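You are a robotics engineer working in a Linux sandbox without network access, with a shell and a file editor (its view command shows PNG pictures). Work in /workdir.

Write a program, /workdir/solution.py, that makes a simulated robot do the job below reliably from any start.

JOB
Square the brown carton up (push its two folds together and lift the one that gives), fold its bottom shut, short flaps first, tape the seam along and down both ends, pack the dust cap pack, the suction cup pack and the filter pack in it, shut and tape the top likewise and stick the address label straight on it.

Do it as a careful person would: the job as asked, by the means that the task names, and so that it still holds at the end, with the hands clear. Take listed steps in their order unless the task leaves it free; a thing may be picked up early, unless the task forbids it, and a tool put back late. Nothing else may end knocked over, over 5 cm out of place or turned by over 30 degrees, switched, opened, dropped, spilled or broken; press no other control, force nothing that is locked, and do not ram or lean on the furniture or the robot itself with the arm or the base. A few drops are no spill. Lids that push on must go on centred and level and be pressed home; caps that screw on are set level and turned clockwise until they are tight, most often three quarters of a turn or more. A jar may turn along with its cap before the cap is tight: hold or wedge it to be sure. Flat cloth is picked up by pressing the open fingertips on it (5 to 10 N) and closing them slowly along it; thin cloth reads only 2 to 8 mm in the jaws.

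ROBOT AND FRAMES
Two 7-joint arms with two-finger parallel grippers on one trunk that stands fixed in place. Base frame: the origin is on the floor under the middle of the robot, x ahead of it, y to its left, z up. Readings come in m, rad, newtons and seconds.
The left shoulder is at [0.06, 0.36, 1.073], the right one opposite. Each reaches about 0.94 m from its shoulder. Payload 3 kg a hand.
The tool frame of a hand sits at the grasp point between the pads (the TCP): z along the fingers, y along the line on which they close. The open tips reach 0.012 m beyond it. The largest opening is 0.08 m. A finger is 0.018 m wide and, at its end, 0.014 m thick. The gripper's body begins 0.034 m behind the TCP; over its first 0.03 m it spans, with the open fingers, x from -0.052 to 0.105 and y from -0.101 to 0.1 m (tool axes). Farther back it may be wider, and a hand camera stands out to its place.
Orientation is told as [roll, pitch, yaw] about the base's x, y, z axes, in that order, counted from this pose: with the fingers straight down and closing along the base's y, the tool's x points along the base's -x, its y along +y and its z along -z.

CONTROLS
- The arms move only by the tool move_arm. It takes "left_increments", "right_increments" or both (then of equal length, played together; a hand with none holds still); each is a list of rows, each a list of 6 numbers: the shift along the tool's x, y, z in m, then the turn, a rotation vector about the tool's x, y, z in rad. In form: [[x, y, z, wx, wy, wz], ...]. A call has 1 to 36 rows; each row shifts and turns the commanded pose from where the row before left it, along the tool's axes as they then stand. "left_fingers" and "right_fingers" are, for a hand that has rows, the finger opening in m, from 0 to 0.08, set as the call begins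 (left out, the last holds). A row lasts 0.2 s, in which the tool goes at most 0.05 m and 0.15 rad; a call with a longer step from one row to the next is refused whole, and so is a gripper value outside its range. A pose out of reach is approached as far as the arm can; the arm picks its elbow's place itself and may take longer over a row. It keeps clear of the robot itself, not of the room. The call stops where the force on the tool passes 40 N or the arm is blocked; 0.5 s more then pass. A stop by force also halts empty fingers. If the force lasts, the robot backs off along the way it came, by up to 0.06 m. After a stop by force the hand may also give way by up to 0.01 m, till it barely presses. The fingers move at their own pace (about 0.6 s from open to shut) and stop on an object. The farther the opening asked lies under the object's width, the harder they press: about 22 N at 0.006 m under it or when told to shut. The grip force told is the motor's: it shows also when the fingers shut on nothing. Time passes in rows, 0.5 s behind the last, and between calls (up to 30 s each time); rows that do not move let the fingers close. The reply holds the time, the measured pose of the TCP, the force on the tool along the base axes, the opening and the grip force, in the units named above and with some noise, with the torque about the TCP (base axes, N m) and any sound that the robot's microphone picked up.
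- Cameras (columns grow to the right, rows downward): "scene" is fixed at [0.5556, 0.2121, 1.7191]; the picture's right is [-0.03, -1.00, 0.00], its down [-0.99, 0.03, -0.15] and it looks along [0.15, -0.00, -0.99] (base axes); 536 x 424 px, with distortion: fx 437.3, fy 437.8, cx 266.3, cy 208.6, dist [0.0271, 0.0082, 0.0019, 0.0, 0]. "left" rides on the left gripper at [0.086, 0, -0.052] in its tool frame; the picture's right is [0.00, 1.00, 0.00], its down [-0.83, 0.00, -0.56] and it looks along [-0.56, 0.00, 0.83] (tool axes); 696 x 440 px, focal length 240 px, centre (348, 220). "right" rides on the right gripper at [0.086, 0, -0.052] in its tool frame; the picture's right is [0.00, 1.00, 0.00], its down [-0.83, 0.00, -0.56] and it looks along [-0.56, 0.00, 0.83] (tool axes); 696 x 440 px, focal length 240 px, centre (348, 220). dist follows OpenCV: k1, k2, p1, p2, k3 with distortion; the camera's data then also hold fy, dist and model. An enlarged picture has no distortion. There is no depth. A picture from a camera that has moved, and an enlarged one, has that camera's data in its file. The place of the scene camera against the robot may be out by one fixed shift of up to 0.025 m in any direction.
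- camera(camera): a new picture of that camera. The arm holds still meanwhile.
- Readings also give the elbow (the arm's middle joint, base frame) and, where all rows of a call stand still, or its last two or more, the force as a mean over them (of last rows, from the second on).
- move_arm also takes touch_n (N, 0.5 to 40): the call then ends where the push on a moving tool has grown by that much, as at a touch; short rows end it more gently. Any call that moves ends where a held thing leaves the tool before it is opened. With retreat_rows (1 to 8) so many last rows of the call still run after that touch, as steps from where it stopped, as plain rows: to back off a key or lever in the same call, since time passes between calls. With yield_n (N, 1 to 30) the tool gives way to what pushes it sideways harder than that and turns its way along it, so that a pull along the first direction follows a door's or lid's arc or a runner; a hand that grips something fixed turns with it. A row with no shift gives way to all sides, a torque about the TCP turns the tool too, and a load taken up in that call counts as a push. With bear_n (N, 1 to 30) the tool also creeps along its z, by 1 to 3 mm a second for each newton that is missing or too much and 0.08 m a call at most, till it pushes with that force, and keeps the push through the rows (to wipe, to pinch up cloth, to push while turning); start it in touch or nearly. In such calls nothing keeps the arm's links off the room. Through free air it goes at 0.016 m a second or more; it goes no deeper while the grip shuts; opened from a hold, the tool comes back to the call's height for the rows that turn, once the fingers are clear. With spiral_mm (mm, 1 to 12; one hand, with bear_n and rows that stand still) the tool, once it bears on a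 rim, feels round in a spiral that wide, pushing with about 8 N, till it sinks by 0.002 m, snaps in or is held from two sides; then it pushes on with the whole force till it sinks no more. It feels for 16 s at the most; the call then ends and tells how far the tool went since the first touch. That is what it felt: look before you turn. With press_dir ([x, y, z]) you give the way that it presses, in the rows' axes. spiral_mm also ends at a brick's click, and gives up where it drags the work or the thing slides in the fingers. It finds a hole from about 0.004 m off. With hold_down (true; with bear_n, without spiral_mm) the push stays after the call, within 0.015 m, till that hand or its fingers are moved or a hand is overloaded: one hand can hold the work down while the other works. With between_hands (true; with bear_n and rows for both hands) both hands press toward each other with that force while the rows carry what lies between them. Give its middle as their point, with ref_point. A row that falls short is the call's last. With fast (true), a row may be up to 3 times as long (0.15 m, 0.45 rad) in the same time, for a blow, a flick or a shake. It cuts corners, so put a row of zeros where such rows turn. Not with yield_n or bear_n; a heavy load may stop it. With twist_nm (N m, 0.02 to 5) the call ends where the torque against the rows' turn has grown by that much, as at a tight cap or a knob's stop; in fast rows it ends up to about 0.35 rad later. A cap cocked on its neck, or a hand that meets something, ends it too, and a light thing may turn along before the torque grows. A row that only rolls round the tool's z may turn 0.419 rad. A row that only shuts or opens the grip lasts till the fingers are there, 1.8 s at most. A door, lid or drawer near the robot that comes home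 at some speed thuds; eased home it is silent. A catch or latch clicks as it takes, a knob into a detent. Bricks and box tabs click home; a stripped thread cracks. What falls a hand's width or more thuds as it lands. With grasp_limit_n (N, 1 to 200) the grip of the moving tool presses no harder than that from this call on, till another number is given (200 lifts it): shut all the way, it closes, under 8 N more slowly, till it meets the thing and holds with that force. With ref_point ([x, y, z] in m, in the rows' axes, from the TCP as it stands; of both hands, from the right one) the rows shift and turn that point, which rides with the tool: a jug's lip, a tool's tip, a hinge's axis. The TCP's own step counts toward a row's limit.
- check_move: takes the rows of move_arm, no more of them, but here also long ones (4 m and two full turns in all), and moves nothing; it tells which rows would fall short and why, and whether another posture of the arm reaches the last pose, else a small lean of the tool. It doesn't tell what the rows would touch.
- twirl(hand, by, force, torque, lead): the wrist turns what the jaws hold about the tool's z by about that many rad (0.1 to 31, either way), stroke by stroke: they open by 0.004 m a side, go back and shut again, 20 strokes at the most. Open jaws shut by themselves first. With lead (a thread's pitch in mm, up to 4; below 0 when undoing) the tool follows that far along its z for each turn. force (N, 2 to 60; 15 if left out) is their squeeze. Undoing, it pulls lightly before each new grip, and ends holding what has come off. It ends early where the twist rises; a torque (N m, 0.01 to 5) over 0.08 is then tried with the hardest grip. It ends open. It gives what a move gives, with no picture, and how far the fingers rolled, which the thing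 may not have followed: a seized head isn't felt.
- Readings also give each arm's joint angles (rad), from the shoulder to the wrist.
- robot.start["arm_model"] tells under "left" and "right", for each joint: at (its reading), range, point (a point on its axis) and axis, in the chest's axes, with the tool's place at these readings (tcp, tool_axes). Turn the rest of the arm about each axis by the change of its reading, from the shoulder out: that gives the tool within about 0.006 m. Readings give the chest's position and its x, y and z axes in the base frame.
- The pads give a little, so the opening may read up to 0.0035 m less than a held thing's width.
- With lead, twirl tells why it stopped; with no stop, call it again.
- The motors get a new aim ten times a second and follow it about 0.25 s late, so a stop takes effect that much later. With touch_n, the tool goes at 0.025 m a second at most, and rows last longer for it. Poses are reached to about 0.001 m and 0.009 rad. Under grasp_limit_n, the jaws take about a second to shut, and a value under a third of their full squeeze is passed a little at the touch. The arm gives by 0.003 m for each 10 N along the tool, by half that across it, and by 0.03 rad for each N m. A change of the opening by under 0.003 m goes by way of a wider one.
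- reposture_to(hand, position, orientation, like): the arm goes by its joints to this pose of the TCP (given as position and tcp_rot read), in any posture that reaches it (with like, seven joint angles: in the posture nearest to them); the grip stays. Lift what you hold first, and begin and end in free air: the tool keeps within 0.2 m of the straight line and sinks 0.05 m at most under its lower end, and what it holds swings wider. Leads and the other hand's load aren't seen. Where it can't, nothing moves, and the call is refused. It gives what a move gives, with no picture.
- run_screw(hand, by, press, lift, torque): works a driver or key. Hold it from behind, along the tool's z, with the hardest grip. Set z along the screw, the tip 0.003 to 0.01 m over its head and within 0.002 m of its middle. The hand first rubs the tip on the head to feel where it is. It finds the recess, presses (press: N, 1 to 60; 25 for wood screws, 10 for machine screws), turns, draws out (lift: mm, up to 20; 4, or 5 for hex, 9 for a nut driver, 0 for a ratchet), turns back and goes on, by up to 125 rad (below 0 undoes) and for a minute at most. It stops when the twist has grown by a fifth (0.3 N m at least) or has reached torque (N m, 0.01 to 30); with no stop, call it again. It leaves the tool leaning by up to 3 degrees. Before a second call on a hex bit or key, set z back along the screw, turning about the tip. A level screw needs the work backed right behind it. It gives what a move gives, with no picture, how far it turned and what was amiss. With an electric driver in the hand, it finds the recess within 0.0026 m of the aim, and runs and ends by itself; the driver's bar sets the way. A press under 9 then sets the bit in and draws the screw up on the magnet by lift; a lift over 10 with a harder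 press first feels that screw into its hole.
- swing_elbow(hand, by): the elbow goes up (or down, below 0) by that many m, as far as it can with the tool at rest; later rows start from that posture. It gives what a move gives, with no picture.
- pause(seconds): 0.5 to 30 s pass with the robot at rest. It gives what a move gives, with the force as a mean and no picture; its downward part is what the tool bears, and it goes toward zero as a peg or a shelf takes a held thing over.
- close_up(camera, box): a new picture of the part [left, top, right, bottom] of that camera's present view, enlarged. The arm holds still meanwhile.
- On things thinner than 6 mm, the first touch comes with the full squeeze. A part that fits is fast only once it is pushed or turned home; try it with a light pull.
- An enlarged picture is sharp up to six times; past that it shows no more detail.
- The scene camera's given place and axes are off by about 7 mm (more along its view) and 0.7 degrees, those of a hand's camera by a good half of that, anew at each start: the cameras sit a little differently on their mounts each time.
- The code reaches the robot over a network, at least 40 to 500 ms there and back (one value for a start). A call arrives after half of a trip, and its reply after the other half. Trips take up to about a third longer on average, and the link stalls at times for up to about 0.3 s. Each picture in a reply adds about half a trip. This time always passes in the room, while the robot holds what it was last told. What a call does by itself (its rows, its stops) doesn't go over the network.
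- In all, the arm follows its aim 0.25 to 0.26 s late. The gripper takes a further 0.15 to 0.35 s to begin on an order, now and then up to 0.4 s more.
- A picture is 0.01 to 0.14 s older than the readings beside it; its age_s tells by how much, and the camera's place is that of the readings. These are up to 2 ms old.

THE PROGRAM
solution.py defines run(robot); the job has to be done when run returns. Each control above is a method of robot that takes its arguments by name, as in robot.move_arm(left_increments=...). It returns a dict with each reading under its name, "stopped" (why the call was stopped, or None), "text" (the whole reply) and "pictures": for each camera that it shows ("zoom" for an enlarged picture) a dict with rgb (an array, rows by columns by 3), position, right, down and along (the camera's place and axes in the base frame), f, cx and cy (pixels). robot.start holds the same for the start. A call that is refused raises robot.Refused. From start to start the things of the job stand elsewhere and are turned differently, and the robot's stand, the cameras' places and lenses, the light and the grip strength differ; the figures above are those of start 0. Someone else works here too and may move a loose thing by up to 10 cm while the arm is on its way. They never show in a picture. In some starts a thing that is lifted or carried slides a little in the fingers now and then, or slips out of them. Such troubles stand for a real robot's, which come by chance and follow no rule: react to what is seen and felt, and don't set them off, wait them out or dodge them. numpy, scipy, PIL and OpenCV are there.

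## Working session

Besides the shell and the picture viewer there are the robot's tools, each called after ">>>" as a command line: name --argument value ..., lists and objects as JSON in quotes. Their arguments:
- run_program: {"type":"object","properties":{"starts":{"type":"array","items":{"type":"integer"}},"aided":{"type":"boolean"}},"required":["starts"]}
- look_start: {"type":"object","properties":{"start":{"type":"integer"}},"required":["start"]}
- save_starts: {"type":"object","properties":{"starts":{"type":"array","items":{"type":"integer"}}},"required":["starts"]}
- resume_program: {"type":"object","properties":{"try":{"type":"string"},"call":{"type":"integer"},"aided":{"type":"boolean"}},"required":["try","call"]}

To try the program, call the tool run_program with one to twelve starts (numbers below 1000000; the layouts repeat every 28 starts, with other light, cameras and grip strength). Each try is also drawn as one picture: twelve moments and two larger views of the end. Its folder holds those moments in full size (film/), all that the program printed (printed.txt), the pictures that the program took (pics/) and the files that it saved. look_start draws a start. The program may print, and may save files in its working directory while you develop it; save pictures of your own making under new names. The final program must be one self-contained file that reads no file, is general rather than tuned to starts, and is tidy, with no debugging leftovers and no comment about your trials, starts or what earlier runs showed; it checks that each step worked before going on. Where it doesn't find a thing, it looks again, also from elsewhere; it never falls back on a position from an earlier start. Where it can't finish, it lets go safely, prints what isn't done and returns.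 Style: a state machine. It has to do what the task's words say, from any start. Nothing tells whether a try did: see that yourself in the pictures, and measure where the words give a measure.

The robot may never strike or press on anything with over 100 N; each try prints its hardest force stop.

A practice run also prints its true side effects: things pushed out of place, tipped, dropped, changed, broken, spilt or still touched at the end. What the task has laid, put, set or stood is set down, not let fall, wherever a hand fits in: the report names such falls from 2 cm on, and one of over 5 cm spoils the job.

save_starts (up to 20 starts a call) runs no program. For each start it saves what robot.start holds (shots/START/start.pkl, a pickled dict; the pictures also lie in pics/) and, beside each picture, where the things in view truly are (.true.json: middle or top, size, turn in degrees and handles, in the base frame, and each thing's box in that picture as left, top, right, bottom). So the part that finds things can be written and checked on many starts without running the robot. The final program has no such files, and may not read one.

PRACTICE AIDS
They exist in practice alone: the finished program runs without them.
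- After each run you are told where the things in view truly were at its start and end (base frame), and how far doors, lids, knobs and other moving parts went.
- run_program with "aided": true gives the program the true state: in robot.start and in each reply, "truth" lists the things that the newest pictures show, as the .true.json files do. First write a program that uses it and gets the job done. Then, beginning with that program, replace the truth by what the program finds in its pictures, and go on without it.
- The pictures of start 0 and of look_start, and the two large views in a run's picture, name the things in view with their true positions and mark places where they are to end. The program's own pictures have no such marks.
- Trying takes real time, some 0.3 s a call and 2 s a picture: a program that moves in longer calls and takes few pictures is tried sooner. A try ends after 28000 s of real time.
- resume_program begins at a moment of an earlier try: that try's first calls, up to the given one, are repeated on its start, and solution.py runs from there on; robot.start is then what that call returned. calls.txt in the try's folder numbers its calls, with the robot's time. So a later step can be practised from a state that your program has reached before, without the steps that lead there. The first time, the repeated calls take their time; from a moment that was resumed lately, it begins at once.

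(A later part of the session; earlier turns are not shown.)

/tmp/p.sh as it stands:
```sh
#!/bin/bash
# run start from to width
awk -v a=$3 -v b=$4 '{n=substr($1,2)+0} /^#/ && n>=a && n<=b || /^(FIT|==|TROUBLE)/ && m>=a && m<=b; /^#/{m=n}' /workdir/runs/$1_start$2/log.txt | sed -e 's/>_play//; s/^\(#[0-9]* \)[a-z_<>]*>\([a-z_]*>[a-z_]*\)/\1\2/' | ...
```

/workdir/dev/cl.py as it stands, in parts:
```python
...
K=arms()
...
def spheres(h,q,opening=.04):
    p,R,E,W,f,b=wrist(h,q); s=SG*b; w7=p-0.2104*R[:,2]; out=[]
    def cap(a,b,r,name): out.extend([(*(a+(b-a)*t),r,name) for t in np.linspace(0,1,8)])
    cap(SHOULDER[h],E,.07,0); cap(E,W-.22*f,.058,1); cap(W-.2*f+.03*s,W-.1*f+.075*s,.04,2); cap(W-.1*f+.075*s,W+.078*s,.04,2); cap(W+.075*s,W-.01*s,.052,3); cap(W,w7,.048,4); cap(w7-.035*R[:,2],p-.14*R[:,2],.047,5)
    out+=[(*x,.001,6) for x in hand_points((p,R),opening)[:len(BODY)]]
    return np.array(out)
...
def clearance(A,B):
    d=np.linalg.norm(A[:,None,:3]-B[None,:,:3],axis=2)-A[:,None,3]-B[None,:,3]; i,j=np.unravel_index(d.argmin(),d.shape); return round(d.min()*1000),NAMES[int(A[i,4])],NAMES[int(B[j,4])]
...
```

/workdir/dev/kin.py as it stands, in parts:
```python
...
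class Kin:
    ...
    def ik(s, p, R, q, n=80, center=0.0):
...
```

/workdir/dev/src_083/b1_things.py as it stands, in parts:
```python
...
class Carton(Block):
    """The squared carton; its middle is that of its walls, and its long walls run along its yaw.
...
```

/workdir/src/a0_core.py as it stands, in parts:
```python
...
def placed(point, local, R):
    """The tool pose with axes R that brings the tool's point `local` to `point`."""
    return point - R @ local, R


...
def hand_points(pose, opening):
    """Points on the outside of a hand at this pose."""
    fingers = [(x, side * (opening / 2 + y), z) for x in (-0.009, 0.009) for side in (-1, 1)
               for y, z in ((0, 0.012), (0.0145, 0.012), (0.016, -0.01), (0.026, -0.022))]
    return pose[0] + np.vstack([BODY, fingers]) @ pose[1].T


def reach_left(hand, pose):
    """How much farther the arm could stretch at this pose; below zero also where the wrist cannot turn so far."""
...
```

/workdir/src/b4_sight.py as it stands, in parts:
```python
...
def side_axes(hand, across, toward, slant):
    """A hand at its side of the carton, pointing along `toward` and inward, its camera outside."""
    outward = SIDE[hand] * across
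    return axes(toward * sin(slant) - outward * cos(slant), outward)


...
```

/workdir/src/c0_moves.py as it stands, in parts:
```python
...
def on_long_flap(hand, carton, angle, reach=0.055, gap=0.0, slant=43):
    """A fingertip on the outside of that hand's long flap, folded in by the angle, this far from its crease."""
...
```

```bash
cat > /tmp/c1.py <<'E'
import sys; sys.path.insert(0,'/workdir/dev')
from cl import *
C=Carton(vec(.625,.19,0),32,UPENDED)
def holding(up,sl=102,ac=.05,al=0): return placed(C.at(al,ac,SHORT_CREASE+CARD/2+up),UPPER_EDGE,side_axes('left',C.across,-Z,sl))
def dense(pose,g):
    P=hand_points(pose,g); return P
for al,ac,sl in((0,.05,102),(0,.056,102),(0,.056,98)):
  L=holding(0,sl,ac,al); qL,e=K['left'].ik(*L,AT_EASE['left']); A=spheres('left',qL,.08); PL=hand_points(L,.08)
  loc=(PL-C.middle)@C.axes; m=(loc[:,2]<.126)&(abs(loc[:,0])<.11)&(loc[:,2]>.06); print('left',al,ac,sl,'max across below flap tip',loc[m,1].max().round(4))
  for slant in(50,43,36):
    out=[]
    for a in(31,38,45,52):
        Rr=on_long_flap('right',C,a,FLAP,0,slant); qR,e=K['right'].ik(*Rr,POSTURE['right']); PR=hand_points(Rr,.002)
        d=np.linalg.norm(PL[:,None]-PR,axis=2); i,j=np.unravel_index(d.argmin(),d.shape)
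        lr=(PR-C.middle)@C.axes
        out.append((a,int(d.min()*1000),((PL[i]-C.middle)@C.axes*1000).round().astype(int).tolist(),clearance(A,spheres('right',qR,.002)),round(reach_left('right',Rr),3)))
    print('  slant',slant,*out,sep='\n     ')
E
cd /tmp; python3 /tmp/c1.py; /tmp/p.sh 084 8 135 155 150 | grep "cover\|fold_long"; grep -A12 "fold_long" /workdir/runs/084_start*/log.txt | grep "FIT.*carton_in" | cut -c15-130
```

```text
left 0 0.05 102 max across below flap tip 0.0698
  slant
     50
     (31, 18, [-23, -6, 159], (17, 'hand', 'hand'), 0.037)
     (38, 12, [-51, 5, 160], (10, 'hand', 'hand'), 0.037)
     (45, 9, [-51, 5, 160], (8, 'hand', 'hand'), 0.037)
     (52, 13, [0, -14, 132], (9, 'link7', 'disc'), 0.037)
  slant
     43
     (31, 24, [-51, 5, 160], (22, 'hand', 'hand'), 0.045)
     (38, 17, [-51, 5, 160], (15, 'hand', 'hand'), 0.045)
     (45, 13, [-51, 5, 160], (12, 'hand', 'hand'), 0.046)
     (52, 11, [-18, -14, 132], (9, 'hand', 'hand'), 0.046)
  slant
     36
     (31, 29, [-51, 5, 160], (28, 'hand', 'hand'), 0.052)
     (38, 22, [-51, 5, 160], (21, 'hand', 'hand'), 0.052)
     (45, 18, [-18, -14, 132], (17, 'hand', 'hand'), 0.052)
     (52, 9, [-18, -14, 132], (8, 'hand', 'hand'), 0.052)
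left 0 0.056 102 max across below flap tip 0.0758
  slant
     50
     (31, 24, [-23, 0, 159], (22, 'hand', 'hand'), 0.037)
     (38, 17, [-23, 0, 159], (15, 'hand', 'hand'), 0.037)
     (45, 13, [-51, 11, 160], (12, 'hand', 'hand'), 0.037)
     (52, 13, [-18, -8, 132], (11, 'hand', 'hand'), 0.037)
  slant
     43
     (31, 29, [-23, 0, 159], (28, 'hand', 'hand'), 0.045)
     (38, 23, [-51, 11, 160], (21, 'hand', 'hand'), 0.045)
     (45, 18, [-51, 11, 160], (17, 'hand', 'hand'), 0.046)
     (52, 12, [-18, -8, 132], (10, 'hand', 'hand'), 0.046)
  slant
     36
     (31, 35, [18, -8, 132], (33, 'hand', 'hand'), 0.052)
     (38, 28, [-51, 11, 160], (27, 'hand', 'hand'), 0.052)
     (45, 22, [-18, -8, 132], (20, 'hand', 'hand'), 0.052)
     (52, 13, [-18, -8, 132], (12, 'hand', 'hand'), 0.052)
left 0 0.056 98 max across below flap tip 0.1505
  slant
     50
     (31, 31, [-23, 8, 163], (30, 'hand', 'hand'), 0.037)
     (38, 24, [-23, 8, 163], (23, 'hand', 'hand'), 0.037)
     (45, 19, [-18, -2, 136], (18, 'hand', 'hand'), 0.037)
     (52, 10, [-18, -2, 136], (9, 'hand', 'hand'), 0.037)
  slant
     43
     (31, 37, [-23, 8, 163], (35, 'hand', 'hand'), 0.045)
     (38, 30, [-18, -2, 136], (29, 'hand', 'hand'), 0.045)
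     (45, 22, [-18, -2, 136], (20, 'hand', 'hand'), 0.046)
     (52, 13, [-18, -2, 136], (11, 'hand', 'hand'), 0.046)
  slant
     36
     (31, 41, [18, -2, 136], (40, 'hand', 'hand'), 0.052)
     (38, 33, [-18, -2, 136], (32, 'hand', 'hand'), 0.052)
     (45, 25, [-18, -2, 136], (23, 'hand', 'hand'), 0.052)
     (52, 17, [-18, -2, 136], (15, 'hand', 'hand'), 0.052)
#141 cover_short_flaps>take_seam_posture L(31 199 192) F(-0.3 -0.3 0.6) g80.1 R(30 -120 206) F(0.1 0.5 -0.8) g2.0
#143 fold_short>cover_short_flaps R(47 -111 133) F(0.9 -1.2 -0.9) g2.0
#144 fold_short>cover_short_flaps L(-1 56 104) F(0.4 -0.3 -1.1) g80.1
#145 fold_short>cover_short_flaps L(2 56 60) F(0.3 -0.7 1.0) g80.0 {lbf=90 lw=88 rbf=90}
#146 fold_short>cover_short_flaps R(47 -87 133) F(1.1 0.4 1.6) g2.0
#147 fold_short>cover_short_flaps bear_=10 R(47 -88 131) F(-0.4 -0.1 7.8) g2.4
#148 fold_short>cover_short_flaps bear_=10 R(47 -71 129) F(-4.6 -1.8 11.9) g2.3 {bbf=12 lbf=89 lw=88 rbf=90}
#149 fold_short>cover_short_flaps bear_=10 R(47 -58 123) F(-0.6 0.5 11.3) g2.2 REACH (row 6: the arm would meet the robot's body; short by 0.002 m and
#150 fold_short>cover_short_flaps L(-2 57 186) F(0.0 0.4 0.8) g80.1 R(47 -58 122) F(-1.3 0.5 10.2) g2.1 {bbf=25 lbf=82 lw=89 rbf=86}
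== #150 fold_long t=400 real=518
#151 fold_long>fold_long_flaps L(55 107 113) F(-0.7 0.4 0.0) g29.4 R(47 -58 121) F(-0.7 0.9 8.5) g2.1 {bbf=26 lbf=82 lw=89 rbf=86}
#152 fold_long>fold_long_flaps R(47 -30 65) F(-1.7 -0.3 8.5) g2.2 {bbf=90 btf=2 lbf=90 lw=90 rbf=90}
#153 fold_long>fold_long_flaps bear_=12 R(47 -30 65) F(-3.2 -0.7 11.7) g2.2
#154 fold_long>fold_long_flaps L(53 31 65) F(0.6 2.6 6.7) g29.4 R(47 -32 64) F(0.5 -2.4 11.2) g2.0 {bbf=90 btf=7 fbf=90 lbf=90 lw=90 rbf=90}
#155 fold_long>fold_long_flaps bear_=15 L(53 31 65) F(0.3 2.6 14.0) g29.4 R(47 -32 64) F(1.0 -2.3 11.0) g2.0
084_start0/log.txt-FIT #189 carton_in  1 [0.632 0.206] 32.5 [0.25] cpu 1.2 guess [ 7. 14.  0.] shut 0.174 skew 1.8 e
084_start0/log.txt-FIT #392 carton_in  1 [0.617 0.202] 32.4 [0.3] cpu 0.9 guess [-5.  6.  1.] shut 0.101 skew -1.5 e
084_start30/log.txt-FIT #139 carton_in  1 [0.623 0.193] 32.6 [0.25] cpu 1.5 guess [0. 5. 1.] shut 0.174 skew 2.3 err
084_start30/log.txt-FIT #357 carton_in  1 [0.621 0.205] 30.9 [0.31] cpu 1.2 guess [-3.  9. -0.] shut 0.101 skew -2.1
084_start35/log.txt-FIT #139 carton_in  1 [0.611 0.196] 33.5 [0.32] cpu 1.3 guess [-11.   3.   1.] shut 0.174 skew 0
084_start35/log.txt-FIT #366 carton_in  1 [0.618 0.204] 33.3 [0.31] cpu 1.0 guess [-3.  8.  2.] shut 0.101 skew -0.1
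084_start37/log.txt-FIT #155 carton_in  1 [0.63  0.198] 31.5 [0.35] cpu 1.2 guess [5. 9. 0.] shut 0.174 skew 1.8 err
084_start37/log.txt-FIT #376 carton_in  1 [0.624 0.199] 31.5 [0.42] cpu 0.9 guess [-6.  6.  0.] shut 0.101 skew -1.9
084_start40/log.txt-FIT #165 carton_in  1 [0.611 0.192] 32.9 [0.32] cpu 1.4 guess [-12.   0.   1.] shut 0.174 skew 1
084_start40/log.txt-FIT #385 carton_in  1 [0.625 0.203] 32.0 [0.32] cpu 1.0 guess [-2.  5.  1.] shut 0.101 skew -1.2
084_start46/log.txt-FIT #176 carton_in  1 [0.622 0.196] 33.5 [0.29] cpu 1.1 guess [-3.  5.  1.] shut 0.174 skew 1.7 
084_start46/log.txt-FIT #454 carton_in  1 [0.619 0.203] 33.2 [0.33] cpu 1.1 guess [-6.  8.  1.] shut 0.101 skew -0.9
084_start5/log.txt-FIT #160 carton_in  2 [0.658 0.186] 30.9 [0.22] cpu 2.7 guess [-16.  34.  -0.] open 0.247 skew 2.
084_start5/log.txt-FIT #190 carton_in  2 [0.664 0.169] 29.5 [0.22] cpu 2.6 guess [-11.  19.  -3.] open 0.247 skew 2.
084_start5/log.txt-FIT #208 carton_in  2 [0.654 0.184] 30.7 [0.22] cpu 2.2 guess [-10.  17.  -0.] open 0.247 skew 2.
084_start5/log.txt-FIT #239 carton_in  2 [0.662 0.168] 29.8 [0.21] cpu 2.2 guess [-11.  16.  -0.] open 0.247 skew 2.
084_start8/log.txt-FIT #162 carton_in  1 [0.663 0.152] 34.1 [0.3] cpu 1.2 guess [-12.   2.   2.] shut 0.174 skew -0.
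084_start8/log.txt-FIT #414 carton_in  1 [0.674 0.163] 34.0 [0.29] cpu 1.1 guess [-0.  5.  2.] shut 0.101 skew -1.4 
```

```bash
cd /workdir; wc -l src/*.py; ls runs | tail -20; cat solution.py
```

```text
  322 src/a0_core.py
   55 src/b1_things.py
  141 src/b2_edges.py
  169 src/b3_find.py
  125 src/b4_sight.py
  276 src/c0_moves.py
  196 src/c1_tools.py
  223 src/d0_packs.py
  310 src/e0_job.py
 1817 total
080_start6
080_start8
081_start3
082_start3
083_start0
083_start29
083_start30
083_start32
083_start35
083_start37
083_start5
083_start8
084_start0
084_start30
084_start35
084_start37
084_start40
084_start46
084_start5
084_start8
import sys; sys.path.insert(0,'/workdir/dev')
from dv import *
def run(robot): Dev(robot).play()
```

```bash
cd /workdir; cat src/a0_core.py src/b1_things.py
```

```text
import copy
import math
import re
from collections import Counter, namedtuple
from itertools import zip_longest

import cv2
import numpy as np
from scipy.stats import theilslopes
from scipy.spatial.transform import Rotation

X, Y, Z = np.eye(3)
HANDS = ('left', 'right')
SIDE = {'left': 1, 'right': -1}
SHOULDER = {'left': np.array([0.06, 0.36, 1.073]), 'right': np.array([0.06, -0.36, 1.073])}
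FINGERS_DOWN = np.diag([-1.0, 1.0, -1.0])
TABLE, ABOVE_ALL = 0.74, 1.06
REST = {'left': (0.52, 0.56, 1.1), 'right': (0.45, -0.4, 1.1)}
AT_EASE = {'left': (-0.4, -0.16, 0.0, 2.17, 0.0, 1.12, -0.76), 'right': (-0.1, -0.5, 0.0, 2.5, 0.0, 1.15, -0.45)}


# ---------------------------------------------------------------- geometry

def vec(*values):
    return np.array(values, float)


def unit(v):
    return np.asarray(v, float) / np.linalg.norm(v)


def sin(degrees):
    return math.sin(math.radians(degrees))


def cos(degrees):
    return math.cos(math.radians(degrees))


def rot(axis, degrees):
    return cv2.Rodrigues(unit(axis) * math.radians(degrees))[0]


def heading(degrees):
    return vec(cos(degrees), sin(degrees), 0)


def bearing(v):
    return math.degrees(math.atan2(v[1], v[0]))


def wrap(angle, middle=0.0, period=360.0):
    return (angle - middle + period / 2) % period - period / 2 + middle


def level(p, z):
    return vec(p[0], p[1], z)


def down(yaw=0.0):
    return rot(Z, yaw) @ FINGERS_DOWN


def axes(z, x):
    """The tool's axes with its z along z and its x as near to x as can be."""
    z = unit(z)
    x = unit(x - z * np.dot(x, z))
    return np.column_stack([x, np.cross(z, x), z])


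def placed(point, local, R):
    """The tool pose with axes R that brings the tool's point `local` to `point`."""
    return point - R @ local, R


def tilt_and_yaw(hand, R):
    """Splits a tool orientation into a tilt and a yaw within the range of that hand's wrist."""
    axis = vec(R[1, 2], -R[0, 2], 0)
    size = np.linalg.norm(axis)
    tilt = axis / size * math.atan2(size, -R[2, 2]) if size > 1e-9 else np.zeros(3)
    upright = cv2.Rodrigues(-tilt)[0] @ R
    return np.r_[tilt, math.radians(wrap(bearing(-upright[:, 0]), -50 if hand == 'left' else 70))]


def from_tilt_and_yaw(w):
    return cv2.Rodrigues(w[:3])[0] @ down(math.degrees(w[3]))


RIM = np.array([(a, b, 0) for a in range(-2, 3) for b in range(-2, 3) if 2 in (abs(a), abs(b))]) / 4


class Block:
    """A box that stands on the table; its size is length (along its yaw), width and height."""

    def __init__(self, middle, yaw, size):
        self.middle, self.yaw, self.size = level(middle, TABLE + size[2] / 2), yaw, np.array(size, float)
        self.axes = rot(Z, yaw)
        self.along, self.across = self.axes.T[:2]

    def at(self, along=0.0, across=0.0, up=0.0):
        return self.middle + along * self.along + across * self.across + up * Z

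    def outline(self):
        """Points round its foot."""
        return level(self.middle, TABLE) + (RIM * self.size) @ self.axes.T

    def distance(self, points):
        """From the nearest of the points to the box; below zero inside."""
        beyond = ((points - self.middle) @ self.axes)
        beyond[:, :2] = abs(beyond[:, :2])
        beyond -= self.size / 2
        return float((np.linalg.norm(np.maximum(beyond, 0), axis=1) + np.minimum(beyond.max(axis=1), 0)).min())

    def gap_to(self, other):
        return min(self.distance(other.outline()), other.distance(self.outline()))


# ---------------------------------------------------------------- the arms

BODY = np.array([(side * x, y, z) for side in (-1, 1) for x, z in ((0.021, -0.034), (0.031, -0.075), (0.03, -0.108))
                 for y in np.linspace(-0.102, 0.102, 13)]
                + [(x, y, z) for y in (-0.018, 0, 0.018)
                   for x, z in ((-0.054, -0.045), (-0.054, -0.085), (0.076, -0.062), (0.095, -0.049), (0.11, -0.069))]
                + [(0.046 * cos(a), 0.046 * sin(a), z) for a in range(0, 360, 30) for z in (-0.11, -0.16)])


def hand_points(pose, opening):
    """Points on the outside of a hand at this pose."""
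    fingers = [(x, side * (opening / 2 + y), z) for x in (-0.009, 0.009) for side in (-1, 1)
               for y, z in ((0, 0.012), (0.0145, 0.012), (0.016, -0.01), (0.026, -0.022))]
    return pose[0] + np.vstack([BODY, fingers]) @ pose[1].T


def reach_left(hand, pose):
    """How much farther the arm could stretch at this pose; below zero also where the wrist cannot turn so far."""
    p, R = pose
    wrist = p - 0.2104 * R[:, 2] - SHOULDER[hand]
    depth = wrist @ R[:, 2]
    stretch = math.hypot(np.linalg.norm(wrist - depth * R[:, 2]) - 0.088, depth)
    yaw = math.degrees(tilt_and_yaw(hand, R)[3]) - bearing(wrist)
    return 0.715 - stretch if abs(yaw + 45 * SIDE[hand]) < 145 else -1.0


def within_reach(hand, p, R):
    """The pose, drawn toward the shoulder as far as the arm's length asks."""
    while -1 < reach_left(hand, (p, R)) < 0.012:
        p = p + 0.005 * unit(level(SHOULDER[hand] - p, 0))
    return p, R


def high(hand, p, R):
    return within_reach(hand, level(p, max(p[2], ABOVE_ALL)), R)


def at_rest(hand):
    return vec(*REST[hand]), down(-20 * SIDE[hand])


class Trouble(Exception):
    """A step did not go as planned."""


class OutOfReach(Trouble):
    """An arm could not follow its way."""


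def require(condition, complaint):
    if not condition:
        raise Trouble(complaint)


class Arms:
    """Moves the hands through poses (position, axes) given in the base frame."""

    def __init__(self, robot):
        self.robot = robot
        self.reply = robot.start
        self.heard = ''

    def call(self, name, **arguments):
        try:
            reply = getattr(self.robot, name)(**arguments)
        except self.robot.Refused as refusal:
            raise Trouble(f'{name} was refused: {refusal}')
        if 'left_position' in reply:
            self.reply = reply
        self.heard += ' '.join(re.findall(r'heard: (.*)', reply['text']))
        return reply

    def pose(self, hand):
        turn = Rotation.from_euler('xyz', self.reply[hand + '_tcp_rot']).as_matrix()
        return vec(*self.reply[hand + '_position']), turn @ FINGERS_DOWN

    def point(self, hand, local):
        p, R = self.pose(hand)
        return p + R @ local

    def force(self, hand):
        return vec(*self.reply.get(hand + '_mean force', self.reply[hand + '_wrist_force']))

    def gap(self, hand):
        return self.reply[hand + '_finger_gap']

    def roll_left(self, hand):
        """By how many degrees the last joint can still turn upward."""
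        return math.degrees(self.robot.start['arm_model'][hand]['range'][-1][1] - self.reply[hand + '_joint angles'][-1])

    def _stages(self, ways):
        """The poses of all hands, stage by stage; None in a pose keeps that part of the pose before."""
        stages = [{hand: self.pose(hand) for hand in ways}]
        for poses in zip_longest(*ways.values(), fillvalue=(None, None)):
            stages.append({hand: [old if new is None else new for old, new in zip(stages[-1][hand], pose)]
                           for hand, pose in zip(ways, poses)})
        return stages[1:]

    def _rows(self, stages, step, turn):
        """Rows of equal number for all hands, and for each row the stage that it leads to."""
        now = {hand: self.pose(hand) for hand in stages[0]}
        rows, leads_to = {hand: [] for hand in now}, []
        for i, stage in enumerate(stages):
            legs, count = {}, 1
            for hand, (p1, R1) in stage.items():
                p0, R0 = now[hand]
                w0, w1 = tilt_and_yaw(hand, R0), tilt_and_yaw(hand, R1)
                if np.trace(R0.T @ R1) > 1:
                    w1[3] = wrap(w1[3], w0[3], 2 * math.pi)
                swing = np.linalg.norm(w1[:3] - w0[:3])
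                angle = math.hypot(swing, abs(w1[3] - w0[3]) + swing * min(1, np.linalg.norm(w0[:3] + w1[:3]) / 4))
                count = max(count, math.ceil(np.linalg.norm(p1 - p0) / step - 0.05), math.ceil(angle / turn - 0.05))
                legs[hand] = p0, p1, w0, w1
            leads_to += [i] * count
            for hand, (p0, p1, w0, w1) in legs.items():
                for k in range(1, count + 1):
                    p, R = p0 + (p1 - p0) * k / count, from_tilt_and_yaw(w0 + (w1 - w0) * k / count)
                    before, turned = now[hand]
                    rows[hand].append([*(turned.T @ (p - before)), *Rotation.from_matrix(turned.T @ R).as_rotvec()])
                    now[hand] = p, R
        return rows, leads_to

    def _play(self, rows, fingers, press, options):
        """Plays the rows until they end or are stopped; returns the index of the row that fell short, if one did."""
        first = next(iter(rows))
        for i in range(0, len(rows[first]), 36):
            arguments = {hand + '_increments': r[i:i + 36] for hand, r in rows.items()}
            if fingers is not None and i == 0:
                arguments.update({hand + '_fingers': fingers[hand] if isinstance(fingers, dict) else fingers for hand in rows})
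            if press is not None:
                arguments['press_dir'] = (self.pose(first)[1].T @ unit(press)).tolist()
            reply = self.call('move_arm', **arguments, **options)
            short = re.search(r'out of reach.*?row (\d+)', reply['text'])
            if reply['stopped']:
                break
            if short:
                return i + int(short[1]) - 1
        return None

    def off(self, hand, pose):
        """How far the hand is from the pose; a turn counts by the arc of a point 0.15 m from its axis."""
        p, R = self.pose(hand)
        return max(np.linalg.norm(p - pose[0]), 0.15 * Rotation.from_matrix(R.T @ pose[1]).magnitude())

    def move(self, ways, fingers=None, step=0.04, turn=0.13, hold=0, press=None, slack=0.006, **options):
        """Plays the ways {hand: [pose, ...]} together; tells whether a touch ended them.

        `press` is the direction of bear_n in the base frame; `slack` is how far short of a pose the arm may stay."""
        stages = self._stages(ways)
        for _ in range(4):
            rows, leads_to = self._rows(stages, step, turn)
            short = self._play({hand: np.array(r + [[0.0] * 6] * hold).tolist() for hand, r in rows.items()}, fingers, press, options)
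            stopped = self.reply['stopped']
            require(not stopped or 'touch_n' in options and 'as was asked' in stopped, stopped)
            if short is None:
                return bool(stopped)
            stages = stages[leads_to[min(short, len(leads_to) - 1)]:]
            while all(self.off(hand, pose) < slack for hand, pose in stages[0].items()):
                if len(stages) == 1:
                    return False
                stages = stages[1:]
        raise OutOfReach('a pose was out of reach')

    def go(self, hand, *way, **options):
        return self.move({hand: list(way)}, **options)

    def shift(self, hand, by, **options):
        return self.go(hand, (self.pose(hand)[0] + by, None), **options)

    def shift_both(self, by, **options):
        return self.move({hand: [(self.pose(hand)[0] + by(hand), None)] for hand in HANDS}, **options)

    def travel(self, goals, **options):
        """Brings the hands {hand: pose} to their poses by way of a height that clears everything on the table.

        Arms that cannot get there from their posture are first set at ease."""
        def ways():
            return {hand: [high(hand, *self.pose(hand)), high(hand, *goal), within_reach(hand, *goal)] for hand, goal in goals.items()}

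        try:
            self.move(ways(), slack=0.03, **options)
        except OutOfReach:
            for hand in goals:
                self.ease(hand)
            self.move(ways(), slack=0.03, **options)

    def ease(self, hand):
        """Takes the hand up and to its place of rest by the joints, which ends with all of them far from their limits."""
        self.go(hand, high(hand, *self.pose(hand)), slack=1)
        self.reposture(hand, at_rest(hand), AT_EASE[hand])

    def withdraw(self, *hands):
        self.travel({hand: at_rest(hand) for hand in hands})

    def grip(self, hand, opening, rows=5, **options):
        self.go(hand, (None, None), fingers=opening, hold=rows - 1, **options)

    def reposture(self, hand, pose, like):
        """Goes to the pose by the joints, in the posture nearest to `like`; stays if there is no such way."""
        turn = Rotation.from_matrix(pose[1] @ FINGERS_DOWN).as_euler('xyz')
        try:
            reply = self.call('reposture_to', hand=hand, position=pose[0].tolist(), orientation=turn.tolist(), like=list(like))
        except Trouble:
            return
        require(not reply['stopped'], reply['stopped'])


# ---------------------------------------------------------------- the things

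LONG, SHORT, FLAP, CARD = 0.2235, 0.153, 0.075, 0.004
SHORT_CREASE, LONG_CREASE = 0.0445, 0.0485
FLAT = (0.37, 0.246, 0.011)
PACKS = {'dust cap pack': (0.085, 0.052, 0.04), 'suction cup pack': (0.08, 0.05, 0.036), 'filter pack': (0.09, 0.048, 0.032)}
GUN = (0.307, 0.125, 0.058)
LABEL, FEEDER = (0.114, 0.076, 0.075), (0.118, 0.12, 0.075)

# How the squared carton can stand: the size of its hull, and the middle of its walls (along from the hull's, above the table).
Stance = namedtuple('Stance', 'size offset height top')
TUBE = Stance((0.247, 0.157, 0.2275), 0.0, 0.1135, 'wall')
UPENDED = Stance((0.2275, 0.157, 0.247), 0.0, 0.1235, 'open')
UPENDED_SHUT = Stance((0.2275, 0.157, 0.174), 0.0, 0.1235, 'shut')
UPENDED_AJAR = Stance((0.2275, 0.157, 0.174), 0.0, 0.1235, 'ajar')
ON_END = Stance((0.174, 0.157, 0.2275), 0.0365, 0.1135, 'wall')
UPRIGHT = Stance((0.2275, 0.157, 0.174), 0.0, 0.0505, 'open')
UPRIGHT_WIDE = Stance((0.2275, 0.157, 0.174), 0.0, 0.0505, 'left flap out')
UPRIGHT_SHUT = Stance((0.2275, 0.157, 0.101), 0.0, 0.0505, 'shut')
UPRIGHT_AJAR = Stance((0.2275, 0.157, 0.101), 0.0, 0.0505, 'ajar')


class Carton(Block):
    """The squared carton; its middle is that of its walls, and its long walls run along its yaw.

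    Its skew is how many degrees its corners are off square."""

    def __init__(self, middle, yaw, stance, skew=0.0):
        super().__init__(middle, yaw, stance.size)
        self.stance, self.skew = stance, skew
        self.hull = Block(self.at(-stance.offset), yaw, stance.size)
        self.middle = level(middle, TABLE + stance.height)


Table = namedtuple('Table', 'near right left')
TABLE_LENGTH = 1.2


class Hold:
    """How far a held thing has slid and turned from where it was meant to lie in the tool frame."""

    def __init__(self, slide=(0.0, 0.0, 0.0), turn=0.0):
        self.slide, self.angle, self.turn = vec(*slide), turn, rot(Y, turn)

    def point(self, local):
        return self.slide + self.turn @ local

    def placed(self, point, local, R):
        return placed(point, self.point(local), R @ self.turn.T)


def corners(block):
    return block.middle + np.array([(a, b, c) for a in (-1, 1) for b in (-1, 1) for c in (-1, 1)]) * block.size / 2 @ block.axes.T
```

```bash
cd /workdir; cat src/b2_edges.py src/b3_find.py
```

```text
# ---------------------------------------------------------------- fitting edges to pictures

# Colours are told on a log scale: lightness, red over green, green over blue.
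COLOUR_AXES = np.array([[1 / 3, 1 / 3, 1 / 3], [1.5, -1.5, 0], [0, 1.5, -1.5]], np.float32)
ANY, LIGHTER, DARKER, REDDER, YELLOWER = np.zeros(3), X, -X, Y, Z
CAMERA = vec(0.086, 0, -0.052)
CAMERA_AXES = np.column_stack([Y, vec(-0.827, 0, -0.5625), vec(-0.5625, 0, 0.827)])
PICTURE = vec(696, 440)
TABLE_TOP = TABLE * Z, np.eye(3)


def sample(image, pixels):
    """The image's values at these places; zero beyond its border."""
    places = pixels.reshape(-1, 1, 2).astype(np.float32)
    values = [cv2.remap(image, places[i:i + 32000], None, cv2.INTER_LINEAR) for i in range(0, len(places), 32000)]
    return np.concatenate(values).reshape(pixels.shape[:-1] + image.shape[2:])


class View:
    """A hand camera's picture."""

    def __init__(self, rgb, position, axes, focal, centre):
        self.rgb, self.position, self.axes, self.focal, self.centre = rgb, position, axes, focal, centre
        self.colour = np.log(rgb.astype(np.float32) + 12) @ COLOUR_AXES.T
        self.open = np.ones(rgb.shape[:2], np.float32)
        self._slopes = {}

    def pixels(self, points):
        local = (points - self.position) @ self.axes
        return self.focal * local[..., :2] / np.maximum(local[..., 2:], 1e-3) + self.centre

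    def hide(self, points):
        """Leaves out of account what lies behind the hull of these points."""
        points = points[(points - self.position) @ self.axes[:, 2] > 0.02]
        if len(points) > 2:
            cv2.fillConvexPoly(self.open, cv2.convexHull(self.pixels(points).astype(np.int32)), 0)
            self._slopes = {}

    def near(self, mask, pixels):
        """The same view, of which only the surroundings of the mask count."""
        view = copy.copy(self)
        view.open, view._slopes = self.open * (cv2.distanceTransform(np.uint8(~mask), cv2.DIST_L2, 3) <= pixels), {}
        return view

    def slopes(self, blur):
        """The change of colour along the rows and down the columns, scaled so that a step shows by its height."""
        blur = 2 ** (round(2 * math.log2(max(blur, 1))) / 2)
        if blur not in self._slopes:
            smooth = cv2.GaussianBlur(self.colour, (0, 0), blur)
            self._slopes[blur] = [np.gradient(smooth, axis=axis) * self.open[..., None] * (2.5 * blur) for axis in (1, 0)]
        return self._slopes[blur]

    def contrast(self, edges, blur):
        """How clearly each edge shows when the picture is blurred by that many metres, from -1 to 1."""
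        start, end, tint, face, other_face = np.moveaxis(edges, -2, 0)
        first, last, sight = self.pixels(start), self.pixels(end), self.position - start
        pixels = first[..., None, :] + (last - first)[..., None, :] * (np.arange(0.5, 6)[:, None] / 6)
        run = (last - first) / (np.linalg.norm(last - first, axis=-1, keepdims=True) + 1)
        depth = max(0.05, -np.mean(sight @ self.axes[:, 2]))
        right, below = (sample(slope, pixels).mean(axis=-2) for slope in self.slopes(blur * self.focal / depth))
        step = right * run[..., 1:] - below * run[..., :1]
        step = np.where(tint.any(axis=-1), (step * tint).sum(axis=-1), np.linalg.norm(step, axis=-1))
        return step / (abs(step) + 0.25) * (np.maximum((face * sight).sum(axis=-1), (other_face * sight).sum(axis=-1)) > 0)


def edge(start, end, tint=ANY, faces=(Z, Z), piece=1.0):
    """A straight edge between two faces, cut into pieces. Its left side has this tint compared with its right."""
    marks = np.linspace(start, end, math.ceil(np.linalg.norm(np.subtract(end, start)) / piece) + 1)
    return np.array([(a, b, tint, *faces) for a, b in zip(marks, marks[1:])], float)


def ring(points, tint, **options):
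    """The edges of a flat patch whose corners are given anticlockwise."""
    return np.vstack([edge(a, b, tint, **options) for a, b in zip(points, np.roll(points, -1, axis=0))])


def rectangle(along, across, height):
    return [(along[i], across[j], height) for i, j in ((0, 0), (1, 0), (1, 1), (0, 1))]


def box_edges(size, piece=1.0):
    half, edges = vec(*size) / 2, []
    for run, first, second in ((X, Y, Z), (Y, Z, X), (Z, X, Y)):
        for faces in ((a * first, b * second) for a in (-1, 1) for b in (-1, 1)):
            middle = (faces[0] + faces[1] + Z) * half
            edges.append(edge(middle - run * half, middle + run * half, ANY, faces, piece))
    return np.vstack(edges)


def posed(edges, places, frame=TABLE_TOP):
    """The edges in the base frame for each place (x, y, yaw) in the plane of the frame."""
    turns = frame[1] @ Rotation.from_euler('z', places[:, 2:3], degrees=True).as_matrix()
    moved = (edges.reshape(-1, 5 * edges.shape[-3], 3) @ turns.transpose(0, 2, 1)).reshape(len(places), -1, 5, 3)
    moved[:, :, :2] += (frame[0] + places[:, :2] @ frame[1].T[:2])[:, None, None]
    moved[:, :, 2] = edges[..., 2, :]
    return moved


def grid(middle, spans, steps):
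    ranges = [m + step * np.arange(-round(span / step), round(span / step) + 1) for m, span, step in zip(middle, spans, steps)]
    return np.stack(np.meshgrid(*ranges), axis=-1).reshape(-1, len(ranges))


def rate(views, edges_at, places, blur):
    """The mean contrast of the edges at each of the places."""
    batches = map(edges_at, np.array_split(places, len(places) // 1000 + 1))
    return np.concatenate([np.mean([view.contrast(edges, blur).mean(axis=1) for view in views], axis=0) for edges in batches])


def candidates(views, edges_at, middle, spans, steps, count=12):
    """The best places of a grid that lie apart from each other."""
    places, best = grid(middle, spans, steps), []
    scores = rate(views, edges_at, places, 0.55 * steps[0])
    for _ in range(count):
        best.append(places[scores.argmax()])
        scores[(abs(places - best[-1]) < 1.5 * vec(*steps)).all(axis=1)] = -1
    return np.array(best)


def refine(views, edges_at, places, steps, least_blur=0.0):
    """Climbs from these places in ever finer steps; returns the best place and its mean contrast."""
    steps = vec(*steps)
    while steps[0] > 0.0003:
        steps = steps / 1.6
        for _ in range(2):
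            tried = places[:, None] + grid(0 * steps, steps, steps)
            blur = max(least_blur, 0.8 * steps[0])
            scores = rate(views, edges_at, tried.reshape(-1, len(steps)), blur).reshape(len(places), -1)
            places, scores = tried[np.arange(len(places)), scores.argmax(axis=1)], scores.max(axis=1)
        places = places[np.argsort(-scores)[:max(3, len(places) // 2)]]
    return places[0], scores.max()


def locate(views, edges, middle, spans, steps, least_blur=0.0, frame=TABLE_TOP):
    """The place (x, y, yaw) within the spans at which the edges fit best, and their mean contrast there."""
    def edges_at(places):
        return posed(edges, places, frame)

    return refine(views, edges_at, candidates(views, edges_at, middle, spans, steps), steps, least_blur)


# ---------------------------------------------------------------- finding things in pictures

def groove(start, end, width):
    aside = np.cross(Z, unit(np.subtract(end, start))) * width / 2
    return np.vstack([edge(start - aside, end - aside, DARKER, piece=0.12), edge(start + aside, end + aside, LIGHTER, piece=0.12)])


def disc(x, y, height, radius, tint):
    """Short tangents all round a disc."""
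    return np.vstack([edge(*[vec(x, y, height) + radius * heading(angle + aside) for aside in (-12, 12)], tint)
                      for angle in range(0, 360, 45)])


PAD_LINES = (((0.009, 0.0404, 0.0095), (0.009, 0.0496, 0.0095), (0.009, 0.0496, -0.0054)),
             ((0.009, 0.0489, -0.0054), (-0.009, 0.0489, -0.0054), (-0.009, 0.0404, -0.0054), (-0.009, 0.0404, 0.0006)))
PAD_EDGES = np.vstack([edge(vec(*a) * (1, side, 1), vec(*b) * (1, side, 1), side * LIGHTER, (-Z, -Z))
                       for side in (-1, 1) for line in PAD_LINES for a, b in zip(line, line[1:])])
SLIT_EDGES = np.vstack([groove(vec(-0.0355, side * 0.047, 0.009), vec(-0.0355, side * 0.122, 0.009), 0.0055) for side in (-1, 1)])
FLAT_EDGES = np.vstack([SLIT_EDGES, SLIT_EDGES, ring(rectangle((-0.184, 0.184), (-0.123, 0.123), 0.009), ANY, piece=0.13)]
                       + [groove(vec(a, side * crease, 0.009), vec(b, side * crease, 0.009), 0.006) for side in (-1, 1)
                          for a, b, crease in ((-0.18, -0.04, SHORT_CREASE), (-0.03, 0.18, LONG_CREASE))])
HANDLE = rectangle((-0.1525, -0.0215), (-0.0295, -0.0085), 0.037)
GUN_EDGES = np.vstack([ring(HANDLE, REDDER, piece=0.045), disc(0.0345, 0.009, 0.057, 0.037, (REDDER - YELLOWER) / 2)])
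HELD_LABEL_EDGES = ring([(0.038, 0, 0.106), (-0.038, 0, 0.106), (-0.038, 0, -0.008), (0.038, 0, -0.008)], LIGHTER / 2,
                        piece=0.04, faces=(Y, -Y))
HANDLE_WIDTH, HANDLE_RIM, HANDLE_END = 0.022, -0.0068, vec(-0.0147, 0, -0.0118)
BESIDE_TAPE = np.linspace(0.036, 0.055, 9)
TABLE_EDGES = np.vstack([edge(0.9 * Y, 0 * Y, YELLOWER, piece=0.1), edge(0 * X, 0.4 * X, YELLOWER, piece=0.1)])


def mount_error(view, pose):
    """How the camera sits off its stated place, told by the open fingers' pads: shift in the tool frame, and roll."""
    def edges_at(errors):
        turns = Rotation.from_rotvec(-np.radians(errors[:, 3:]) * CAMERA_AXES[:, 2]).as_matrix()
        edges = np.repeat(PAD_EDGES[None], len(errors), axis=0)
        ends = (PAD_EDGES[:, :2] - CAMERA - errors[:, None, None, :3]) @ turns.transpose(0, 2, 1)[:, None] + CAMERA
        edges[:, :, :2], edges[:, :, 3:] = pose[0] + ends @ pose[1].T, -pose[1][:, 2]
        return edges

    steps = (0.0015, 0.0015, 0.0015, 1)
    error, contrast = refine([view], edges_at, candidates([view], edges_at, np.zeros(4), (0.014, 0.011, 0.015, 0), steps, 6), steps)
    return error if contrast > 0.45 else None


def flat_in(views, guess, spans):
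    steps = (0.006, 0.006, 3)
    places = candidates(views, lambda places: posed(SLIT_EDGES, places), (*guess.middle[:2], guess.yaw), spans, steps, 40)
    place, contrast = refine(views, lambda places: posed(FLAT_EDGES, places), places, steps, 0.0012 * len(views))
    return Block(place, place[2], FLAT), contrast


def gun_in(views, guess, spans):
    place, contrast = locate(views, GUN_EDGES, (*guess.middle[:2], guess.yaw), spans, (0.01, 0.01, 6))
    return Block(place, place[2], GUN), contrast


def label_in(views, guess, spans):
    """The label, lying level at the height of the guess."""
    edges = ring(rectangle((-0.0575, 0.0575), (-0.0385, 0.0385), guess.size[2]), LIGHTER / 4)
    place, contrast = locate(views, edges, (*guess.middle[:2], guess.yaw), spans, (0.009, 0.009, 8))
    return Block(place, place[2], guess.size), contrast


def carton_edges(stance):
    lying = stance.top == 'wall'
    edges = box_edges(stance.size - (vec(0.004, 0.001, 0) if lying else vec(0.007, 0.001, 0)), 0.12)
    edges[:, :2] -= stance.offset * X
    crease = stance.height + LONG_CREASE
    if stance.top == 'shut':
        edges = np.vstack([edges] + 2 * [groove(vec(-0.105, 0, stance.size[2]), vec(0.105, 0, stance.size[2]), 0.003)])
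    if stance.top == 'ajar':
        for side in (-1, 1):
            hinge, tip = vec(0, side * SHORT / 2, crease), vec(0, side * (SHORT / 2 - FLAP * sin(45)), crease + FLAP * cos(45))
            rim = [hinge - 0.11 * X, tip - 0.11 * X, tip + 0.11 * X, hinge + 0.11 * X]
            edges = np.vstack([edges] + [edge(a, b, piece=0.12) for a, b in zip(rim, rim[1:])])
    if stance.top == 'left flap out':
        edges = np.vstack([edges[edges[:, :2, 1].min(axis=1) < 0.07],
                           edge(vec(-0.105, SHORT / 2, crease), vec(0.105, SHORT / 2, crease), piece=0.12)])
    return edges


def carton_in(views, guess, spans):
    edges, height = carton_edges(guess.stance), guess.stance.height

    def edges_at(places):
        slant = np.outer(Z, Y) if guess.stance.top == 'wall' else np.outer(Y, X)
        skewed = np.repeat(edges[None], len(places), axis=0)
        skewed[:, :, :2] += (edges[:, :2] - height * Z) @ slant * np.radians(places[:, 3, None, None, None])
        return posed(skewed, places)

    places = candidates(views, edges_at, (*guess.middle[:2], guess.yaw, 0), (*spans, 0), (0.01, 0.01, 5, 1), 8)
    place, contrast = refine(views, edges_at, places, (0.01, 0.01, 5, 3), 0.0018)
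    return Carton(place, place[2], guess.stance, place[3]), contrast


def likeness(name, colour):
    """How far each colour, told against the table's, is that of this pack: 0 to 1."""
    red, yellow = colour[..., 1], colour[..., 2]
    margin = {'dust cap pack': np.minimum(red - 1.5 * yellow - 0.35, red + 0.1),
              'suction cup pack': np.minimum(red - 0.15, yellow - 0.1),
              'filter pack': -red - yellow - 0.85}[name]
    return np.clip(margin / 0.3, 0, 1)


def pack_in(views, name, area, shapes):
    """The pack, lying in one of these shapes, where its colour is densest in the area (low x, y, high x, y)."""
    points = np.stack(np.meshgrid(*[np.arange(area[i], area[i + 2], 0.005) for i in (0, 1)], [TABLE + 0.025]), axis=-1)[:, :, 0]
    votes = np.mean([sample(likeness(name, view.colour) * view.open, view.pixels(points)) for view in views], axis=0)
    votes = cv2.GaussianBlur(votes, (0, 0), 4, borderType=cv2.BORDER_CONSTANT)
    x, y, _ = points.reshape(-1, 3)[votes.argmax()]
    views = [view.near(likeness(name, view.colour) > 0.5, 0.012 * view.focal / np.linalg.norm(view.position - (x, y, TABLE)))
             for view in views]
    fits = [(*locate(views, box_edges(shape), (x, y, 0), (0.024, 0.024, 90), (0.004, 0.004, 6), 0.0005 * len(views)), shape) for shape in shapes]
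    place, contrast, shape = max(fits, key=lambda fit: fit[1])
    return Block(place, place[2], shape), contrast, votes.max()


def hold_in(view, pose, edges, spans):
    """How a held thing lies between the fingers, from its edges as they lie in the tool frame when it has not moved."""
    edges = edges.copy()
    edges[:, [0, 1, 3, 4]] = edges[:, [0, 1, 3, 4]][..., [2, 0, 1]]
    (z, x, angle), contrast = locate([view], edges, (0, 0, 0), spans, (0.002, 0.002, 2), frame=(pose[0], pose[1][:, [2, 0, 1]]))
    return Hold((x, 0, z), angle), contrast


def tape_shows(views, point, across):
    """Whether the tape covers this point of a face: it is yellower than the card on both sides of it, or it gleams."""
    def colour(view, offsets):
        return np.median(sample(view.colour, view.pixels(point + np.outer(offsets, across))), axis=0)

    steps = [colour(view, np.linspace(-0.014, 0.014, 15)) - (colour(view, -BESIDE_TAPE) + colour(view, BESIDE_TAPE)) / 2 for view in views]
    return any(step[2] > 0.15 or step[0] > 0.25 for step in steps)


def handle_in(view, pose):
    """How the tape gun lies in the fingers: the nearer its red handle is to the camera, the wider it looks.

    A gun that has swung far comes to rest with its handle against the camera."""
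    _, patches = cv2.connectedComponents(np.uint8(likeness('dust cap pack', view.colour) > 0.5))
    middle = patches[100:300, 330:366]
    if np.mean(middle > 0) < 0.5:
        return None
    handle = patches == np.bincount(middle[middle > 0]).argmax()
    if handle[:280].sum(axis=1).max() > 280:
        return Hold(turn=20)
    change = np.linalg.norm(np.gradient(cv2.blur(view.rgb.astype(np.float32), (1, 7)), axis=1), axis=2) ** 2

    def border(row, column):
        columns = np.arange(column - 4, column + 5).clip(0, change.shape[1] - 1)
        return np.average(columns, weights=change[row, columns] + 1e-6)

    def ray(column, row):
        return pose[1].T @ view.axes @ vec(*(vec(column, row) - view.centre) / view.focal, 1)

    camera, points = pose[1].T @ (view.position - pose[0]), []
    for row in np.flatnonzero(handle[:280].any(axis=1))[5::5]:
        left, right = (border(row, column) for column in np.flatnonzero(handle[row])[[0, -1]])
        points.append(camera + ray((left + right) / 2, row) * view.focal * HANDLE_WIDTH / max(right - left, 1))
    x, _, z = np.transpose(points)
    slope = theilslopes(z, x)[0]
    height = np.median(z - slope * x) - HANDLE_RIM
    column = round((left + right) / 2)
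    blue = np.log(view.rgb[300:412, column - 10:column + 11, 2].mean(axis=1) + 12)
    end = ray(column, 302 + (blue[:-4] - blue[4:]).argmax())
    end = camera + end * (height + HANDLE_END[2] + slope * camera[0] - camera[2]) / (end[2] - slope * end[0])
    angle = -math.degrees(math.atan(slope))
    return Hold((end - rot(Y, angle) @ HANDLE_END) * (1, 0, 1), angle)
```

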